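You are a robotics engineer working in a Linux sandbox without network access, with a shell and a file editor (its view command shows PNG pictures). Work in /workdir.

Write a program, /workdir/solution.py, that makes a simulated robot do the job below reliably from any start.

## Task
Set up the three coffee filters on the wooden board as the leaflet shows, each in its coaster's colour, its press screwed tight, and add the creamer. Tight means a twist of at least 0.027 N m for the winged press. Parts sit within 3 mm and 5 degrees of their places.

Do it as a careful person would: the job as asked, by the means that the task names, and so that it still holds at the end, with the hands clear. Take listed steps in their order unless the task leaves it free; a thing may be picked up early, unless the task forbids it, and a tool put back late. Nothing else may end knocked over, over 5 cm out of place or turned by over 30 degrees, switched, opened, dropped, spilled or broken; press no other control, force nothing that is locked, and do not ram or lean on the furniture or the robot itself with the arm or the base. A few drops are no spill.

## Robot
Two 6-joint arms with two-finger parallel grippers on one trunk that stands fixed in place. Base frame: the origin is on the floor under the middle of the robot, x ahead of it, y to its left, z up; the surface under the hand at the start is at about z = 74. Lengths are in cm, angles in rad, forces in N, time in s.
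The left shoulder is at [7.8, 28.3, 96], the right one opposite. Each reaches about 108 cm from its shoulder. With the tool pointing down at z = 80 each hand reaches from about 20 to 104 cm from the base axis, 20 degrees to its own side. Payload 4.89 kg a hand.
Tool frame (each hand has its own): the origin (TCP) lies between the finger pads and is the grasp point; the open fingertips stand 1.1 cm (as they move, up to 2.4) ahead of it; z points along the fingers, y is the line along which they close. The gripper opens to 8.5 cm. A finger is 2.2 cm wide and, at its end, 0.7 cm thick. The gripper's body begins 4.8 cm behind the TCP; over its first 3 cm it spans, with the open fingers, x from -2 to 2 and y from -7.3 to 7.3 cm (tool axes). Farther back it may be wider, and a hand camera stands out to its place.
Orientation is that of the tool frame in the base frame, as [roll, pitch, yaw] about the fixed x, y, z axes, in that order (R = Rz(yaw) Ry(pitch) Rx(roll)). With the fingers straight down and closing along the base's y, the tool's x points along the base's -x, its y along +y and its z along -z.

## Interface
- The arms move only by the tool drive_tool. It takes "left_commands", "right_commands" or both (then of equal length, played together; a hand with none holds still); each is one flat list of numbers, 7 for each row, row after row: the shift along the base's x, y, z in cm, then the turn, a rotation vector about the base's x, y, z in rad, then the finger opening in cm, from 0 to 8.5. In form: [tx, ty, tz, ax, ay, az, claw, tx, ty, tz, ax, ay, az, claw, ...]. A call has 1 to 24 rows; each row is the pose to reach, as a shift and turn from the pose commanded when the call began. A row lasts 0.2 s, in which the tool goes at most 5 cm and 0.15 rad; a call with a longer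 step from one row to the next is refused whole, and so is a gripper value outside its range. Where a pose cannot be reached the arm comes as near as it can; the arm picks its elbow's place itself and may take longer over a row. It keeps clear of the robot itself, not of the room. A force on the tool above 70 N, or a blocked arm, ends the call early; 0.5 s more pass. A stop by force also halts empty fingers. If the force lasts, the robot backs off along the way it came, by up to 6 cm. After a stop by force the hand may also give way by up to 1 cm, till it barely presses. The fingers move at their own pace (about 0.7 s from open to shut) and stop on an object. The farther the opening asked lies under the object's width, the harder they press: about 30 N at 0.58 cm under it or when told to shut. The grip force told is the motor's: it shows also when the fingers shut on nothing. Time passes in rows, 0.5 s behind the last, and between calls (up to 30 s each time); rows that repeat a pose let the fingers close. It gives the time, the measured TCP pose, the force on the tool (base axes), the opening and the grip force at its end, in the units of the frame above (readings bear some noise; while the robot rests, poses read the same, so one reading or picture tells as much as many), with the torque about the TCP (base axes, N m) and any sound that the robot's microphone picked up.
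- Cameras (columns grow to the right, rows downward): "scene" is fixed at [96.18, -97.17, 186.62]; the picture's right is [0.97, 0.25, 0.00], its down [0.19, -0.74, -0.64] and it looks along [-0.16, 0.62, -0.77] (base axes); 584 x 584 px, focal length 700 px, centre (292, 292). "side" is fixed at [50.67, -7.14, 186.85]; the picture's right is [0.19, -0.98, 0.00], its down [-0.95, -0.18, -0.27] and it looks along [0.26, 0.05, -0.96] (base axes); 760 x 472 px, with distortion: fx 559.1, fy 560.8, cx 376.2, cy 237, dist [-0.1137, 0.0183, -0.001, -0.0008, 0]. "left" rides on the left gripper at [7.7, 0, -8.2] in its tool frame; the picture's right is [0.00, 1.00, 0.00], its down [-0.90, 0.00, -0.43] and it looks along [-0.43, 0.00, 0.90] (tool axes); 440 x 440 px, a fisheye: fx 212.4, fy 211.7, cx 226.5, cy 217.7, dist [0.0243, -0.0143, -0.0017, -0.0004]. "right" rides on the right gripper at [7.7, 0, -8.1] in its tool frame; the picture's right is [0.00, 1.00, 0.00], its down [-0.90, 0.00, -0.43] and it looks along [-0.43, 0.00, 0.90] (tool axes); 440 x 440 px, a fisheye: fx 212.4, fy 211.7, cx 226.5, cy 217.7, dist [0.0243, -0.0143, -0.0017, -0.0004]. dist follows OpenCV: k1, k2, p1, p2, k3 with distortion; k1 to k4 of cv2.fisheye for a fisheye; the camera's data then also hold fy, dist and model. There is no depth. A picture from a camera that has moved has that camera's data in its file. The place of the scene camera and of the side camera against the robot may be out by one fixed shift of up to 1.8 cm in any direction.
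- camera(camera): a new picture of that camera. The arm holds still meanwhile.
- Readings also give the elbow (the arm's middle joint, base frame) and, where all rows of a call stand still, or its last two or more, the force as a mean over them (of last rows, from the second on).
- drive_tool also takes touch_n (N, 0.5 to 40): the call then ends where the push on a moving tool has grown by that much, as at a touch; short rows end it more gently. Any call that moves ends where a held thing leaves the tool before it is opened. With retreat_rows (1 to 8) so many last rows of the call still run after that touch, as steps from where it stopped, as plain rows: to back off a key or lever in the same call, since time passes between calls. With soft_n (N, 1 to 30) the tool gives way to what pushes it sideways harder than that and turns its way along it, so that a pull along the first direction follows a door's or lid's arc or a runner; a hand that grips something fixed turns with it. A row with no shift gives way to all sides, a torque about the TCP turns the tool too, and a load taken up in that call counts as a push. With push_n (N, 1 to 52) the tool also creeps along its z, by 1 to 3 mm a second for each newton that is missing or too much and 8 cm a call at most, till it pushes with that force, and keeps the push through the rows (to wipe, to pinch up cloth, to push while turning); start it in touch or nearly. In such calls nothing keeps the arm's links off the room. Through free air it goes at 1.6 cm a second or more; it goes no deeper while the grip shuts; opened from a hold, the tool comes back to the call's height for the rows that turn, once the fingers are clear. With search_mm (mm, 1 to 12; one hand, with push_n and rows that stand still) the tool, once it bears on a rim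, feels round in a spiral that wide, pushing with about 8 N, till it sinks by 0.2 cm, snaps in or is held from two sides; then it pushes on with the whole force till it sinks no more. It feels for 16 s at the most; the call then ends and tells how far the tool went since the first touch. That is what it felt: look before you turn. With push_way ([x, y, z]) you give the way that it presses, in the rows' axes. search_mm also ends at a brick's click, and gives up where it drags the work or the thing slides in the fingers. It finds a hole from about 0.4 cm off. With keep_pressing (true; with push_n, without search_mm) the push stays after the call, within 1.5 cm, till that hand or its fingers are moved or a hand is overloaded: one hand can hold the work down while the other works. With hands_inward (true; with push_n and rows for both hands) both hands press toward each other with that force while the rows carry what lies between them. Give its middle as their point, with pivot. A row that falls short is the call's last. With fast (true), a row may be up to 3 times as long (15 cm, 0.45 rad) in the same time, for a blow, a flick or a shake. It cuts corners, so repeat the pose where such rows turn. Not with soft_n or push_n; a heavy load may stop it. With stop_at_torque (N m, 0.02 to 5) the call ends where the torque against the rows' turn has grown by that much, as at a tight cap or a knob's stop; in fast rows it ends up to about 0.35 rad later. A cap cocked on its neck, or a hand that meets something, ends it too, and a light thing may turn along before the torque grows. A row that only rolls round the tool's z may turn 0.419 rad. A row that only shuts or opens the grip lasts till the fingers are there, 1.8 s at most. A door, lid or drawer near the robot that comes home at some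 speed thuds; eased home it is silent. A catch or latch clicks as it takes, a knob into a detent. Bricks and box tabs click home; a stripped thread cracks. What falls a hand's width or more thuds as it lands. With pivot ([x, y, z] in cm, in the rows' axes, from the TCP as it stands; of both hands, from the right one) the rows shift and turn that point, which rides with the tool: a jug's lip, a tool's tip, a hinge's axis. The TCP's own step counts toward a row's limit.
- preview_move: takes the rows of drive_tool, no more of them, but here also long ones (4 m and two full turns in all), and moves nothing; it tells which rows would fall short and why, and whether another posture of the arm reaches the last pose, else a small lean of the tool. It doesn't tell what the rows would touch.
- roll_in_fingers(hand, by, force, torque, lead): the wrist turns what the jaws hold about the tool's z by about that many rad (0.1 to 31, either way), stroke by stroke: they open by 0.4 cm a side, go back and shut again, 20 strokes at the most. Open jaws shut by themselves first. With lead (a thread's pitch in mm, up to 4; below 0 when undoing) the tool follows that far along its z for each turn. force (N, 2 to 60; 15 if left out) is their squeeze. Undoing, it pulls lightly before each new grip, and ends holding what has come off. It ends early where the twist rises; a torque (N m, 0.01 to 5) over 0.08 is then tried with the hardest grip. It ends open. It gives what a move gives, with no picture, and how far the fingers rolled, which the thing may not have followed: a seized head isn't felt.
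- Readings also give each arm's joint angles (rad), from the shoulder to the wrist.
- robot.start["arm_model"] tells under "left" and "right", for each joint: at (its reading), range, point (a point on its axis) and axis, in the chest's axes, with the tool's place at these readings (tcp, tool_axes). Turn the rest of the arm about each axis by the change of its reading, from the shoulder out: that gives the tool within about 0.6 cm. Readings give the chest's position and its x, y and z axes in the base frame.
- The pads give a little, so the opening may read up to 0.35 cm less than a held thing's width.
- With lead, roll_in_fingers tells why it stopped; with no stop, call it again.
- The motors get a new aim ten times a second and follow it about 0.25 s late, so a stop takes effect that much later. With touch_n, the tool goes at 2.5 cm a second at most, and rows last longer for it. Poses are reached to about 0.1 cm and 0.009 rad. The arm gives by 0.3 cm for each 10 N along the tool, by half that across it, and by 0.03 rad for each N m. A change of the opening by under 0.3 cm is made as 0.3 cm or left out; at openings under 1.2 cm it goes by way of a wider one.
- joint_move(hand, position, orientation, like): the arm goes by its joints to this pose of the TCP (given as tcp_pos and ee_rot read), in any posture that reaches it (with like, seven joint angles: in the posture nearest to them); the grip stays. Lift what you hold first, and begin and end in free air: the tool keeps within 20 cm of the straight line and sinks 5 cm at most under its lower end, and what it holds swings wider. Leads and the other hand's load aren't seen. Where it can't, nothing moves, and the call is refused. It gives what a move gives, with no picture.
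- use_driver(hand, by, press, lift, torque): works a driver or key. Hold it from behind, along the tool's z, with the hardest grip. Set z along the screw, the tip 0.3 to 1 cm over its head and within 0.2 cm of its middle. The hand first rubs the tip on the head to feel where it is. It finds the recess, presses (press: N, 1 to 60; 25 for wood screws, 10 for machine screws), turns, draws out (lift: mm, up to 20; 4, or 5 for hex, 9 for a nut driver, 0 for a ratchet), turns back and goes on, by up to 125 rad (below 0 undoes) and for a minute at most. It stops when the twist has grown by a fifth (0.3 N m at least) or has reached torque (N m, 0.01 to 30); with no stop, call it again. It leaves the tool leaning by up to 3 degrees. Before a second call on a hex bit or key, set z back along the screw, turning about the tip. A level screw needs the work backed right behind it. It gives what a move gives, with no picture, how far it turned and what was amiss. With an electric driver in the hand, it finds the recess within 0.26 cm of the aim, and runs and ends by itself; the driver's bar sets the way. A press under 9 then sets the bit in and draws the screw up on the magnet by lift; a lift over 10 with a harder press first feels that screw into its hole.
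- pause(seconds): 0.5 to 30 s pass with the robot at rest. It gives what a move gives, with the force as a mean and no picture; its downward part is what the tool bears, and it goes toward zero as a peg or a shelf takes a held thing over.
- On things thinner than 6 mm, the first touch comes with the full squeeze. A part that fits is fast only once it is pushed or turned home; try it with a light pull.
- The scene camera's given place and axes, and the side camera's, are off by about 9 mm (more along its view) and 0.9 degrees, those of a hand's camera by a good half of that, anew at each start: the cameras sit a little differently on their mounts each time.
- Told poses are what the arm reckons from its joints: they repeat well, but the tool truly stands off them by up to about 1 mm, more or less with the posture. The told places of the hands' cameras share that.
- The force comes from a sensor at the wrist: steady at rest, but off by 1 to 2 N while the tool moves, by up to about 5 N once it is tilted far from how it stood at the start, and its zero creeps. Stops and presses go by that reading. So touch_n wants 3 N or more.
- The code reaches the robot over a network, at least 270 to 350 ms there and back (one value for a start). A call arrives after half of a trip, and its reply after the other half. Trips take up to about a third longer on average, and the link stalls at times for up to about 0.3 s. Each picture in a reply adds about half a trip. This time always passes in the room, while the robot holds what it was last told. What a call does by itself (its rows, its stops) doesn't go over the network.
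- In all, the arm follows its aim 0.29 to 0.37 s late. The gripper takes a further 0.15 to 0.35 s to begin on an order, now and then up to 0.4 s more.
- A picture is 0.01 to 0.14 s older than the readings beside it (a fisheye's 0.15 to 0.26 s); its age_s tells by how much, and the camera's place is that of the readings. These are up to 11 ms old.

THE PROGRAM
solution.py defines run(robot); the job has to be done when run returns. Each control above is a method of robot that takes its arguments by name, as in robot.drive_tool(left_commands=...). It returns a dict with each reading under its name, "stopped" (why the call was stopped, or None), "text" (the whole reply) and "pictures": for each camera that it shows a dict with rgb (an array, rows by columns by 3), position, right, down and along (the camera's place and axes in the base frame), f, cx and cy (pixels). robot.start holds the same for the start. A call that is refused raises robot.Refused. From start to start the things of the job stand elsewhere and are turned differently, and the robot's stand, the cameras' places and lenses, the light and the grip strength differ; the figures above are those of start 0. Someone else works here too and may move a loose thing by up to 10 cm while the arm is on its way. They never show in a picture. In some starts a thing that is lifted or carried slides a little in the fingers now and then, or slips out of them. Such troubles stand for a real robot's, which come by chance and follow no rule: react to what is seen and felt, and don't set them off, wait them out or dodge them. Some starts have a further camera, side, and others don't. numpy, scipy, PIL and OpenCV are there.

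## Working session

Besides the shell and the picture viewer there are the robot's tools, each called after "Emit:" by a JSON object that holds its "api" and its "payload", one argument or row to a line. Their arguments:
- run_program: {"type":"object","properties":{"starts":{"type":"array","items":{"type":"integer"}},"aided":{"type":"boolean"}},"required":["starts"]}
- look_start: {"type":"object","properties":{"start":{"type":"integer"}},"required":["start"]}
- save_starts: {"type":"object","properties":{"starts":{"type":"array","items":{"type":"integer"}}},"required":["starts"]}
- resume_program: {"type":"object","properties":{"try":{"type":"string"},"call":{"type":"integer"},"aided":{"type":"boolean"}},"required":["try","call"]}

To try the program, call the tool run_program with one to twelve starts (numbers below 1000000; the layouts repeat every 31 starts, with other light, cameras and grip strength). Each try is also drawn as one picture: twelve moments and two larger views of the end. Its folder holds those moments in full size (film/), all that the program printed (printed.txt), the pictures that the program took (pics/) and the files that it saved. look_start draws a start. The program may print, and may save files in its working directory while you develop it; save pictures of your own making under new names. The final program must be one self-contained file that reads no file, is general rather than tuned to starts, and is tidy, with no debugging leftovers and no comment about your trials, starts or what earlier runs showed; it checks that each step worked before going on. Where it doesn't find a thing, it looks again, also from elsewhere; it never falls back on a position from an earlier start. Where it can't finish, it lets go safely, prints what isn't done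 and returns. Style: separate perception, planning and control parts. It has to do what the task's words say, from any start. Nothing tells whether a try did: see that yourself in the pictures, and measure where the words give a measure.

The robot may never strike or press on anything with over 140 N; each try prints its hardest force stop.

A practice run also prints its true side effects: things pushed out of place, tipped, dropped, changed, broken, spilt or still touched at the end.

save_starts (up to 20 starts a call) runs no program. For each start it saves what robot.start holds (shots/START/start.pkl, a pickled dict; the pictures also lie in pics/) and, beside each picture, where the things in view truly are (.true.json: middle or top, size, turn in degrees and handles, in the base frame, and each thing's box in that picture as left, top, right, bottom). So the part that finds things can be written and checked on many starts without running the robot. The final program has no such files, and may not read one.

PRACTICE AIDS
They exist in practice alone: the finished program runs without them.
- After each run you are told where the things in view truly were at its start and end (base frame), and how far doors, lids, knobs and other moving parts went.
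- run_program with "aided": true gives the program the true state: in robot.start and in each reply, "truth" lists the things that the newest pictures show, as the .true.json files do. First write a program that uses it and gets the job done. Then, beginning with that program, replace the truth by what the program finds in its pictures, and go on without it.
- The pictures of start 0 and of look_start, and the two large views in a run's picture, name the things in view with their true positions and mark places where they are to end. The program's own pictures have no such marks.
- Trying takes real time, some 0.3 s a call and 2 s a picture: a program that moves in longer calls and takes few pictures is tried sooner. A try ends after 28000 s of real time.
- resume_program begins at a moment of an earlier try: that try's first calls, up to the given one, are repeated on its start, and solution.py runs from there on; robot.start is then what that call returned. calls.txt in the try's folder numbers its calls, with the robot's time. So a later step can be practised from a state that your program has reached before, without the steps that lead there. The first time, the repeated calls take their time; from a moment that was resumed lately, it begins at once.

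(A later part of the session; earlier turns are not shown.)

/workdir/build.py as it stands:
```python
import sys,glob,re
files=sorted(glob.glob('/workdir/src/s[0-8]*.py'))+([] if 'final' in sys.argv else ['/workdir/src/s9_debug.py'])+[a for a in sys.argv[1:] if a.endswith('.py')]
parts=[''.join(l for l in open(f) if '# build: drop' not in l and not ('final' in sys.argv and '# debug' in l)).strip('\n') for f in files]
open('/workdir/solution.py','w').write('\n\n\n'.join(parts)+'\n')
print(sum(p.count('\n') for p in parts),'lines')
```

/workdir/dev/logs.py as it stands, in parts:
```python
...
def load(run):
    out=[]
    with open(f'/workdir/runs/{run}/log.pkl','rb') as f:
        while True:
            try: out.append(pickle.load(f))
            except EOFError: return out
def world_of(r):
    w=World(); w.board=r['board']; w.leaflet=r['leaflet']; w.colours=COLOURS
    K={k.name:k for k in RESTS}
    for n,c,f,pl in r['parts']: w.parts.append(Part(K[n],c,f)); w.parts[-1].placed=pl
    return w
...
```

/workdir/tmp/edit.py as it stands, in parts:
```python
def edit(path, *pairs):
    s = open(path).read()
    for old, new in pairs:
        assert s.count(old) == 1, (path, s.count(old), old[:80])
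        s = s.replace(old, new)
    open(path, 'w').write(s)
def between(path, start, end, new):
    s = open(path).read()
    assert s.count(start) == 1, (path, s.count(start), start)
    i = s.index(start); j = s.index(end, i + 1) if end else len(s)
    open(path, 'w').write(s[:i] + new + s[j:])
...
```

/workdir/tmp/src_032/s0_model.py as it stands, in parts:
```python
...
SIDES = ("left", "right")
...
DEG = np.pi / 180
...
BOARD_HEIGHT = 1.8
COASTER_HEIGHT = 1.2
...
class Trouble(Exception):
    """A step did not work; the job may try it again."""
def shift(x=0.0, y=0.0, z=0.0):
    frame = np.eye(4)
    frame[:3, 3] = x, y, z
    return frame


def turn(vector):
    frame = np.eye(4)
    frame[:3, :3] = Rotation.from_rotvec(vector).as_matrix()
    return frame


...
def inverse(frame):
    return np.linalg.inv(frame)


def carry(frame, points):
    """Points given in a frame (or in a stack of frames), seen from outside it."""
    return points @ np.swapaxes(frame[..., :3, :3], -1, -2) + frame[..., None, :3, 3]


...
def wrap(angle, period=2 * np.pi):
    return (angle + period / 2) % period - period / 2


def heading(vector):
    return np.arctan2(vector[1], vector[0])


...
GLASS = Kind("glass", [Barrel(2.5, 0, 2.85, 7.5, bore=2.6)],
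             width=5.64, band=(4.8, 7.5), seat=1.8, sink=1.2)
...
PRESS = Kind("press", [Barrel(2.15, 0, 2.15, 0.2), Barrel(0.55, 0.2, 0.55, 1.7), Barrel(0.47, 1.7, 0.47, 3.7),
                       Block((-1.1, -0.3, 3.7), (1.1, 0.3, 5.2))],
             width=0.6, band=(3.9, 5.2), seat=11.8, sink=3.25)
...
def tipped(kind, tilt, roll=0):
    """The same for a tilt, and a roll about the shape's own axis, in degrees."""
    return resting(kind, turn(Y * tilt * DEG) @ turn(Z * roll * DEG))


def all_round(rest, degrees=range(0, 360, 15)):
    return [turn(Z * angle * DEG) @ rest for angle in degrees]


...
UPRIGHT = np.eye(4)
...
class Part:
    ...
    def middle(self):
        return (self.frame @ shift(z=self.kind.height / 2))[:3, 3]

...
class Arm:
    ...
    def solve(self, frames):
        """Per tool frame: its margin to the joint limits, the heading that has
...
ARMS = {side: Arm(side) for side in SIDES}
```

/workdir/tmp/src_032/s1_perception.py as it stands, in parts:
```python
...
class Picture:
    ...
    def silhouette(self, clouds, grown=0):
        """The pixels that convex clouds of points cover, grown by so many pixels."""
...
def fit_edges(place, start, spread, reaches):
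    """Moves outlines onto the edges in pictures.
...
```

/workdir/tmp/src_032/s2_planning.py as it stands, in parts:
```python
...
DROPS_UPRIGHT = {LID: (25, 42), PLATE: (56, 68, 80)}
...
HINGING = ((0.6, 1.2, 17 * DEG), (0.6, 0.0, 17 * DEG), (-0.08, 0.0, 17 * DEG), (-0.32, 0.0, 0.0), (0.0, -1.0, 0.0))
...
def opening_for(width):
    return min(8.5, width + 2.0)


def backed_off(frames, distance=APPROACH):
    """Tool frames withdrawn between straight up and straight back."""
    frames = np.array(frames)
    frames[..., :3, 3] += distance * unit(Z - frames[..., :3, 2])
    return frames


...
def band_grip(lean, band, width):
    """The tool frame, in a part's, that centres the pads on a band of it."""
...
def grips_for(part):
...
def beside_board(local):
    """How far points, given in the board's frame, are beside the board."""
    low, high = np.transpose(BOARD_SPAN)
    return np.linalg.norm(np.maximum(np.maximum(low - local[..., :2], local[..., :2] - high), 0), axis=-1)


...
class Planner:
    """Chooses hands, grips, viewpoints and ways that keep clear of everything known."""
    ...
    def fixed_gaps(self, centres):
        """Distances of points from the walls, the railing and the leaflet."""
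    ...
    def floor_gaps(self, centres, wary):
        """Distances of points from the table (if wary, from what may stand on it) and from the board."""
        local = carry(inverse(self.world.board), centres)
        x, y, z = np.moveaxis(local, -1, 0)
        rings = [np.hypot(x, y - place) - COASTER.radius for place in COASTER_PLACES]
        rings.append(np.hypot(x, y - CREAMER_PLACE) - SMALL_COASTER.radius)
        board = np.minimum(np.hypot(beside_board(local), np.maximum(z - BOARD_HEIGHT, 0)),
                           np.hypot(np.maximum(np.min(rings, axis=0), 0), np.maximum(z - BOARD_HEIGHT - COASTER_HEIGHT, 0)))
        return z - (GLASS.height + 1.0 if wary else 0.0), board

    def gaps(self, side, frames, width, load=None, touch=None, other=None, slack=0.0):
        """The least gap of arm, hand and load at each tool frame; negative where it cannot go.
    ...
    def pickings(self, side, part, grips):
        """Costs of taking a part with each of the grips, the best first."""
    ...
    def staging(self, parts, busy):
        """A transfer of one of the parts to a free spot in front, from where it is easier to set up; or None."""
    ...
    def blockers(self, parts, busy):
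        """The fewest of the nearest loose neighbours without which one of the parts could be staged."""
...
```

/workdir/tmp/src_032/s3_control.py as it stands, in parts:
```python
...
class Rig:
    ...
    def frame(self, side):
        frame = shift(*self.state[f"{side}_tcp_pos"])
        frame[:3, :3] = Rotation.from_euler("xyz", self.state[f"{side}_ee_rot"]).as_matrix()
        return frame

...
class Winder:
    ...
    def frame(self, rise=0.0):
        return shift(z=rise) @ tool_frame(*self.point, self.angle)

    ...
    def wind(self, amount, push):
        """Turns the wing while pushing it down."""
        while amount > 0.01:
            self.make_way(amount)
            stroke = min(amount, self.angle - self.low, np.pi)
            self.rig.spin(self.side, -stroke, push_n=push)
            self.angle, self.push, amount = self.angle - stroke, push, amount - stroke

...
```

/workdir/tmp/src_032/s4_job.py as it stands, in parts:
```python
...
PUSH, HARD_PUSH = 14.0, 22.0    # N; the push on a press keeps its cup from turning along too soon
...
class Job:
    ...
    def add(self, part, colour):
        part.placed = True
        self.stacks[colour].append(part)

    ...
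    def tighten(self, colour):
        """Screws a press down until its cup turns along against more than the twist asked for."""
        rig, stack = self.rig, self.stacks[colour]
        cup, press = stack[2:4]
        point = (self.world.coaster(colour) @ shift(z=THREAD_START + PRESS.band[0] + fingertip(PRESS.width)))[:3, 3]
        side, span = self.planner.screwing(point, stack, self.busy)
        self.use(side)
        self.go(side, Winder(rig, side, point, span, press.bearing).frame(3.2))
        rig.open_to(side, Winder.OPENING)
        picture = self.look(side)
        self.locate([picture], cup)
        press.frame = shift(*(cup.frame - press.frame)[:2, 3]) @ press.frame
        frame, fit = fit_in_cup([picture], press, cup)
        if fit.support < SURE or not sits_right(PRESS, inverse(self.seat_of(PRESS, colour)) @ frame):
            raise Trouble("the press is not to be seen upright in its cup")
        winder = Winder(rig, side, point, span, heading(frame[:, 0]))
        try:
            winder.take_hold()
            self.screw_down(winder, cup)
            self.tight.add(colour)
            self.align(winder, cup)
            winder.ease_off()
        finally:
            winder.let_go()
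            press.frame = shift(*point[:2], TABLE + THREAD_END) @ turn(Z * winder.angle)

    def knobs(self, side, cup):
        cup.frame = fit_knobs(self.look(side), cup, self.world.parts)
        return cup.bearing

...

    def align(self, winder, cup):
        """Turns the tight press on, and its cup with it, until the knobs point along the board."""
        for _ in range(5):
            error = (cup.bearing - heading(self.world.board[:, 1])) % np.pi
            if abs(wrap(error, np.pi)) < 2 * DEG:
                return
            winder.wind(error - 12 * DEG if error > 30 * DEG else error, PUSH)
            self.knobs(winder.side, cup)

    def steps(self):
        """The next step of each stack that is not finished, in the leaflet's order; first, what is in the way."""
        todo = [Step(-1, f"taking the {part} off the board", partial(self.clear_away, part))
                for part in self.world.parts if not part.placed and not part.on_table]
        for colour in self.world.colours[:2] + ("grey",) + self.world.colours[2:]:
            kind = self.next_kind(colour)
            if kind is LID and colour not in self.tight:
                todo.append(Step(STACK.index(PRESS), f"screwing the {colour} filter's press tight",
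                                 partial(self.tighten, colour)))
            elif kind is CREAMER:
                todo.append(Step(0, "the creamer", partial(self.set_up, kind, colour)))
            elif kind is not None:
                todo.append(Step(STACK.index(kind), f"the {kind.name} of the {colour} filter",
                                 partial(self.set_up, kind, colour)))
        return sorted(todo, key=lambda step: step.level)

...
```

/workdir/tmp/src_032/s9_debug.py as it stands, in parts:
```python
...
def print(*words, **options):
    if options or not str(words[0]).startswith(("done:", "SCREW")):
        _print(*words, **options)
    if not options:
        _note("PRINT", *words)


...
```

```bash
cd /workdir/dev && cat > t_far.py <<'E'
from t_why import *
np.set_printoptions(legacy='1.25',suppress=True)
r=load('028_start41')[20]; w=world_of(r)
g=min((p for p in w.parts if p.kind is GLASS),key=lambda p:np.linalg.norm(p.middle[:2]-[103,16]))
print(g.middle)
g.frame=shift(111.2,10.7,74); pl=Planner(w)
for lean in (50,56,63,70,77,84,90):
  best=[]
  for h in range(-90,91,5):
    for flip in (1,):
      f=g.frame@turn(Z*h*DEG)@band_grip(lean*DEG,GLASS.band,GLASS.width)
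      m=ARMS['left'].solve(np.array([f,backed_off(f)]))[0]
      gap=pl.gaps('left',np.array([f,backed_off(f)]),opening_for(5.64),None,(g,),slack=1)
      best.append((round(m.min(),3),h,m.round(3).tolist(),gap.round(1).tolist(),f[:3,3].round(1).tolist()))
  print(lean,*sorted(best,reverse=True)[:3],sep='\n   ')
E
OMP_NUM_THREADS=1 python3 t_far.py; python3 - <<'E'
import pickle
s=pickle.load(open('/workdir/shots/0/start.pkl','rb'))
for j in s['arm_model']['left']['joints'] if 'joints' in s['arm_model']['left'] else [s['arm_model']['left']]: print(j)
E
```

```text
[103.21  15.83  77.75]
50
   (-0.262, -20, [-0.262, 0.188], [-1.4, 0.6], [110.9, 10.8, 80.9])
   (-0.264, -15, [-0.264, 0.183], [-1.4, 0.4], [110.9, 10.8, 80.9])
   (-0.267, -25, [-0.267, 0.169], [-0.9, 0.9], [110.9, 10.8, 80.9])
56
   (-0.242, -20, [-0.242, 0.302], [-1.2, 0.8], [111.0, 10.8, 80.8])
   (-0.244, -15, [-0.244, 0.298], [-1.4, 0.5], [111.0, 10.8, 80.8])
   (-0.247, -25, [-0.247, 0.286], [-0.8, 1.1], [111.0, 10.8, 80.8])
63
   (-0.244, -20, [-0.244, 0.359], [-1.1, 0.9], [111.0, 10.8, 80.7])
   (-0.245, -15, [-0.245, 0.356], [-1.4, 0.6], [111.0, 10.8, 80.7])
   (-0.25, -25, [-0.25, 0.342], [-0.6, 1.3], [111.0, 10.8, 80.7])
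70
   (-0.273, -20, [-0.273, 0.356], [-3.3, 1.1], [111.0, 10.8, 80.5])
   (-0.274, -15, [-0.274, 0.354], [-2.7, 0.7], [111.0, 10.8, 80.5])
   (-0.28, -25, [-0.28, 0.336], [-2.8, 1.5], [111.0, 10.8, 80.5])
77
   (-0.329, -15, [-0.329, 0.292], [-5.1, 0.5], [111.0, 10.7, 80.3])
   (-0.329, -20, [-0.329, 0.292], [-5.1, 0.5], [111.1, 10.8, 80.3])
   (-0.339, -10, [-0.339, 0.264], [-5.1, 0.5], [111.0, 10.7, 80.3])
84
   (-0.41, -15, [-0.41, 0.142], [-8.4, -3.2], [111.1, 10.7, 80.1])
   (-0.411, -20, [-0.411, 0.137], [-8.4, -3.2], [111.1, 10.7, 80.1])
   (-0.42, -10, [-0.42, 0.099], [-8.4, -3.2], [111.1, 10.7, 80.1])
90
   (-0.498, -15, [-0.498, -0.181], [-11.2, -6.3], [111.1, 10.7, 79.9])
   (-0.5, -20, [-0.5, -0.184], [-11.2, -6.3], [111.1, 10.7, 79.9])
   (-0.508, -10, [-0.508, -0.193], [-11.2, -6.3], [111.1, 10.7, 79.9])
{'at': [-0.12811, 0.04311, 0.0, 1.90136, 1.94447, 1.5708, -0.12863], 'range': [[-2.96706, 2.96706], [-1.65806, 1.95477], [0.0, 0.0], [0.03491, 2.86234], [-1.15192, 4.76475], [-2.96706, 2.96706], [-3.05433, 3.05433]], 'point': [[6.0, 42.0, 0.0], [7.76, 28.31, 0.0], [7.76, 28.31, 0.0], [7.9, 41.54, 42.46], [44.1, 46.2, 28.15], [45.72, 33.61, 28.15], [55.64, 34.88, 18.15]], 'axis': [[0.0, 0.0, -1.0], [-0.1278, 0.9918, 0.0], [0.0, 0.0, 0.0], [-0.1278, 0.9918, 0.0], [0.1278, -0.9918, 0.0], [0.9918, 0.1278, 0.0], [0.0, 0.0001, 1.0]], 'slides': [False, False, False, False, False, False, False], 'tcp': [55.64, 34.88, 3.95], 'tool_axes': [[-1.0, 0.0005, 0.0], [0.0005, 1.0, -0.0001], [0.0, -0.0001, -1.0]]}
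```

```bash
cd /workdir/dev && cat > t_moved.py <<'E'
"""how often a part that is moved by up to 10 cm cannot be taken"""
from t_why import *
import glob,os,time
def worlds():
    if os.path.exists('/workdir/tmp/worlds.pkl'): return pickle.load(open('/workdir/tmp/worlds.pkl','rb'))
    out={}
    for f in sorted(glob.glob('/workdir/runs/0[12]*_start*/log.pkl'),reverse=True):
        n=int(f.split('start')[1].split('/')[0])%31
        if n in out: continue
        with open(f,'rb') as fh:
            for k in range(40):
                try: r=pickle.load(fh)
                except EOFError: break
                if len(r['parts'])==16 and not any(p[3] for p in r['parts']) and r['leaflet'] is not None and k>15:
                    out[n]={q:r[q] for q in('board','leaflet','parts')}; break
    pickle.dump(out,open('/workdir/tmp/worlds.pkl','wb')); return out
def cases():
    rng=np.random.default_rng(1); out=[]; total=0
    for n,r in sorted(worlds().items()):
        for i in range(16):
            for k in range(6):
                w=world_of(r); p=w.parts[i]; a=rng.uniform(0,6.283); d=rng.uniform(5,10)
                p.frame=shift(*(p.middle[:2]+d*np.array([np.cos(a),np.sin(a)])))@turn(Z*rng.uniform(-.5,.5))@shift(*-p.middle[:2])@p.frame
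                pl=Planner(w); pts=carry(p.frame,p.kind.corners); loc=carry(inverse(w.board),pts)
                if pl.fixed_gaps(pts).min()<-0.3 or beside_board(loc).min()<0.3 or loc[:,0].min()<-32 or loc[:,1].min()<-62: continue
                if any(np.linalg.norm(o.middle[:2]-p.middle[:2])<o.kind.radius+p.kind.radius for o in w.parts if o is not p): continue
                total+=1
                far=min(np.linalg.norm(p.middle-[7.8,28.3*s,96]) for s in(1,-1))
                if far>96 or pl.fixed_gaps(pts).min()<7: out.append((n,i,p.frame,far))
    return out,total
if __name__=='__main__':
    np.set_printoptions(legacy='1.25',suppress=True)
    C,total=cases(); W=worlds(); print(len(W),total,len(C),flush=True); part=int(sys.argv[1]); bad=[]
    if len(sys.argv)>2: C=pickle.load(open('/workdir/tmp/moved0.pkl','rb'))+pickle.load(open('/workdir/tmp/moved1.pkl','rb'))
    for n,i,f,far in C[part::2]:
        w=world_of(W[n]); p=w.parts[i]; p.frame=f; w.parts=[p]; pl=Planner(w)
        if not any(pl.pickings(s,p,grips_for(p)) for s in SIDES):
            bad.append((n,i,f,far)); print(n,p,p.middle[:2].round(1),'far',round(far,1),'fixed',pl.fixed_gaps(carry(f,p.kind.corners)).min().round(1),'leaf',carry(inverse(w.leaflet),p.middle[None])[0,:2].round(1),'brg',round(p.bearing/DEG),flush=True)
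    print(len(bad))
    if len(sys.argv)==2: pickle.dump(bad,open(f'/workdir/tmp/moved{part}.pkl','wb'))
E
export OMP_NUM_THREADS=1; python3 -c "import t_moved; print(len(t_moved.worlds()))"; (timeout 560 python3 t_moved.py 0 > ../tmp/m0.txt &  timeout 560 python3 t_moved.py 1 > ../tmp/m1.txt; wait); cat ../tmp/m0.txt ../tmp/m1.txt
```

```text
31
31 1994 421
1 blue lid [113.1  25.1] far 107.2 fixed 8.2 leaf [16.4 32.6] brg -21
16 creamer [112.9  15.2] far 107.7 fixed 8.1 leaf [15.9 31.9] brg -11
20 glass [112.5  31.7] far 106.4 fixed 0.5 leaf [15.2 24.9] brg 9
29 gold lid [116.9  38.2] far 111.4 fixed 5.3 leaf [10.1 42. ] brg -25
4
31 1994 421
10 creamer [99.9 48.9] far 96.4 fixed 0.3 leaf [ 5.6 64.8] brg -3
15 red lid [115.   30.1] far 109.0 fixed 6.9 leaf [16.1 31.3] brg 18
15 press [109.8 -27.1] far 104.0 fixed 3.0 leaf [ 12.7 -26. ] brg 165
20 glass [112.2  32.4] far 106.0 fixed 1.3 leaf [14.9 25.6] brg -24
23 press [119.8 -40.5] far 114.5 fixed 8.8 leaf [ 18.8 -33.8] brg -62
23 press [116.9 -31.5] far 111.0 fixed 0.4 leaf [ 14.8 -25.3] brg -55
6
```

```bash
cd /workdir/tmp && cat > p11.py <<'E'
from edit import *
between(J,'    def align(self, winder, cup):','    def steps(self):','''    def align(self, winder, cup):
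        """Turns the tight press on, and its cup with it, until the knobs point along the board.

        The knobs keep their angle to the hand, so all looks together tell where they point.
        """
        leads = [cup.bearing - winder.angle]
        for _ in range(8):
            lead = leads[-1] + np.median(wrap(np.array(leads) - leads[-1], np.pi))
            error = (winder.angle + lead - heading(self.world.board[:, 1])) % np.pi
            if len(leads) > 2 and abs(wrap(error, np.pi)) < 2.5 * DEG:
                return
            winder.wind(error - 12 * DEG if error > 30 * DEG else error, PUSH)
            leads.append(self.knobs(winder.side, cup) - winder.angle)
        raise Trouble("the knobs do not come to point along the board")

''')
edit(J,('''            self.tight.add(colour)
            self.align(winder, cup)
''','''            self.align(winder, cup)
            self.tight.add(colour)
'''))
E
python3 p11.py; cd ..; cat tmp/edit.py; awk 'length>120{print FILENAME":"FNR": "$0}' src/s[0-4]*.py
```

```text
def edit(path, *pairs):
    s = open(path).read()
    for old, new in pairs:
        assert s.count(old) == 1, (path, s.count(old), old[:80])
        s = s.replace(old, new)
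    open(path, 'w').write(s)
def between(path, start, end, new):
    s = open(path).read()
    assert s.count(start) == 1, (path, s.count(start), start)
    i = s.index(start); j = s.index(end, i + 1) if end else len(s)
    open(path, 'w').write(s[:i] + new + s[j:])
M, P, L, C, J, D = ('/workdir/src/' + n for n in ('s0_model.py', 's1_perception.py', 's2_planning.py', 's3_control.py', 's4_job.py', 's9_debug.py'))
src/s0_model.py:356:         return [part for part in self.parts if part.kind is kind and not part.placed and part.colour in (colour, "grey")]
src/s0_model.py:414:               ([(0, 0, -11.2), (0, 0, -14.2)], 4.4), ([(8.6, 0, -10.0), (5.0, 0, -12.5)], 3.2), ([(-5.5, 0, -11.0)], 3.2)]
src/s0_model.py:454:         chain = [(self.BASE - 13.8 * aside + 0.3 * (elbow - self.BASE), elbow - 13.8 * aside, 5), (elbow - 6 * aside,) * 2 + (1,),
src/s1_perception.py:75:         return self.silhouette([carry(part.frame, solid.corners) for part in parts for solid in part.kind.solids], grown)
src/s1_perception.py:188:     fit = fit_edges(place, np.zeros(len(spread)), spread, (1.0, 1.0, 0.8, 0.8, 0.6, 0.6, 0.35, 0.35, 0.2, 0.15, 0.1, 0.1))
src/s1_perception.py:524:     frame, fit = fit_pose(views, PRESS, press.frame, shift(*press.frame[:3, 3]), (0.1, 0.1, 0.2, 0.02, 0.02, 0.2), starts,
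src/s2_planning.py:180:     ways += [[rest for roll in rolls for rest in all_round(tipped(kind, tilt, roll))] for tilt in DROPS_UPRIGHT.get(kind, ())]
src/s2_planning.py:191:     return np.array([seat @ shift(hinge[0] + out, 0, depth + up) @ turn(Y * tilt) @ shift(*-hinge) @ inverse(seat) @ tool
src/s2_planning.py:265:                            np.hypot(np.maximum(np.min(rings, axis=0), 0), np.maximum(z - BOARD_HEIGHT - COASTER_HEIGHT, 0)))
src/s2_planning.py:489:         radii = np.concatenate([np.full(len(piece.centres), piece.radius) for piece in pieces] + [np.zeros(2 * len(held))])
src/s2_planning.py:529:         ways = [all_round(UPRIGHT)] + ([all_round(tipped(PRESS, 101.5, roll)) for roll in (0, 180)] * (part.kind is PRESS))
src/s4_job.py:310:         transfer = planner.staging(parts, self.busy) or planner.staging(planner.blockers(parts, self.busy)[::-1], self.busy)
```

```bash
cd /workdir/tmp && cat > p12.py <<'E'
from edit import *
edit(M,('''        return [part for part in self.parts if part.kind is kind and not part.placed and part.colour in (colour, "grey")]
''','''        return [part for part in self.parts
                if part.kind is kind and not part.placed and part.colour in (colour, "grey")]
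'''),('''              ([(0, 0, -11.2), (0, 0, -14.2)], 4.4), ([(8.6, 0, -10.0), (5.0, 0, -12.5)], 3.2), ([(-5.5, 0, -11.0)], 3.2)]
''','''              ([(0, 0, -11.2), (0, 0, -14.2)], 4.4),
              ([(8.6, 0, -10.0), (5.0, 0, -12.5)], 3.2),
              ([(-5.5, 0, -11.0)], 3.2)]
'''),('''        chain = [(self.BASE - 13.8 * aside + 0.3 * (elbow - self.BASE), elbow - 13.8 * aside, 5), (elbow - 6 * aside,) * 2 + (1,),
                 (elbow - 0.7 * aside, end + 12.65 * aside, 9), (end + 15 * aside, end + 4 * aside, 4),
                 (end - 2.3 * link, wrist - 4 * link, 3), (wrist - 2.3 * along, wrist + 6 * along, 3)]
''','''        chain = [(self.BASE - 13.8 * aside + 0.3 * (elbow - self.BASE), elbow - 13.8 * aside, 5),
                 (elbow - 6 * aside, elbow - 6 * aside, 1),
                 (elbow - 0.7 * aside, end + 12.65 * aside, 9),
                 (end + 15 * aside, end + 4 * aside, 4),
                 (end - 2.3 * link, wrist - 4 * link, 3),
                 (wrist - 2.3 * along, wrist + 6 * along, 3)]
'''))
edit(P,('''        return self.silhouette([carry(part.frame, solid.corners) for part in parts for solid in part.kind.solids], grown)
''','''        clouds = [carry(part.frame, solid.corners) for part in parts for solid in part.kind.solids]
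        return self.silhouette(clouds, grown)
'''),('''    fit = fit_edges(place, np.zeros(len(spread)), spread, (1.0, 1.0, 0.8, 0.8, 0.6, 0.6, 0.35, 0.35, 0.2, 0.15, 0.1, 0.1))
''','''    reaches = (1.0, 1.0, 0.8, 0.8, 0.6, 0.6, 0.35, 0.35, 0.2, 0.15, 0.1, 0.1)
    fit = fit_edges(place, np.zeros(len(spread)), spread, reaches)
'''),('''(0.1, 0.1, 0.2, 0.02, 0.02, 0.2), starts,
                          reaches=(0.15, 0.1, 0.08, 0.05))''','''(0.1, 0.1, 0.2, 0.02, 0.02, 0.2),
                          starts, reaches=(0.15, 0.1, 0.08, 0.05))'''))
edit(L,('''    ways += [[rest for roll in rolls for rest in all_round(tipped(kind, tilt, roll))] for tilt in DROPS_UPRIGHT.get(kind, ())]
''','''    for tilt in DROPS_UPRIGHT.get(kind, ()):
        ways.append([rest for roll in rolls for rest in all_round(tipped(kind, tilt, roll))])
'''),('''    return np.array([seat @ shift(hinge[0] + out, 0, depth + up) @ turn(Y * tilt) @ shift(*-hinge) @ inverse(seat) @ tool
                     for out, up, tilt in HINGING])
''','''    from_hinge = shift(*-hinge) @ inverse(seat) @ tool
    return np.array([seat @ shift(hinge[0] + out, 0, depth + up) @ turn(Y * tilt) @ from_hinge
                     for out, up, tilt in HINGING])
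'''),('''        board = np.minimum(np.hypot(beside_board(local), np.maximum(z - BOARD_HEIGHT, 0)),
                           np.hypot(np.maximum(np.min(rings, axis=0), 0), np.maximum(z - BOARD_HEIGHT - COASTER_HEIGHT, 0)))
        return z - (GLASS.height + 1.0 if wary else 0.0), board
''','''        board = np.hypot(beside_board(local), np.maximum(z - BOARD_HEIGHT, 0))
        coasters = np.hypot(np.maximum(np.min(rings, axis=0), 0), np.maximum(z - BOARD_HEIGHT - COASTER_HEIGHT, 0))
        return z - (GLASS.height + 1.0 if wary else 0.0), np.minimum(board, coasters)
'''),('''        radii = np.concatenate([np.full(len(piece.centres), piece.radius) for piece in pieces] + [np.zeros(2 * len(held))])
''','''        radii = np.concatenate([np.full(len(piece.centres), piece.radius) for piece in pieces]
                               + [np.zeros(2 * len(held))])
'''),('''        ways = [all_round(UPRIGHT)] + ([all_round(tipped(PRESS, 101.5, roll)) for roll in (0, 180)] * (part.kind is PRESS))
''','''        ways = [all_round(UPRIGHT)]
        if part.kind is PRESS:
            ways += [all_round(tipped(PRESS, 101.5, roll)) for roll in (0, 180)]
'''))
edit(J,('''        transfer = planner.staging(parts, self.busy) or planner.staging(planner.blockers(parts, self.busy)[::-1], self.busy)
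''','''        transfer = (planner.staging(parts, self.busy)
                    or planner.staging(planner.blockers(parts, self.busy)[::-1], self.busy))
'''))
E
python3 p12.py; cd ..; awk 'length>120{print FILENAME":"FNR": "$0}' src/s[0-4]*.py; cd dev; OMP_NUM_THREADS=1 timeout 500 python3 t_plan.py 013_start1 013_start2 | cut -c1-400; cd ..; python3 build.py; python3 -c "import solution"
```

```text
013_start1 glass:l-0(1) glass:l15(1) eamer:l15(2) glass:l25(2) plate:r-0(1) plate:r-0(0) plate:l-0(1) cup:r15(2) cup:r-0(1) cup:r15(1) *press:r37/w0.6(2) press:r-0(1) Sr335 *press:r-21/w1.0(2) *press:r37/w0.6(2) press:r-0(1) Sr335 *press:r-13/w0.6(1) *press:r37/w0.6(2) press:r-0(1) Sr335 lid:l-0(1) lid:l-0(0) lid:l35(3) FAILS [] 28
013_start2 glass:l-0(1) glass:l-0(1) eamer:l15(1) glass:l-0(1) plate:l15(1) plate:r-0(1) plate:l15(1) cup:r15(2) cup:r-0(1) cup:r-0(1) *press:r37/w0.6(3) press:r-0(1) Sr335 *press:r-48/w0.6(1) press:r-0(0) Sr335 *press:r-13/w0.6(1) *press:r37/w0.6(2) press:r-0(0) Sr340 lid:r15(1) lid:l25(2) lid:l-0(1) FAILS [] 24
2478 lines
```

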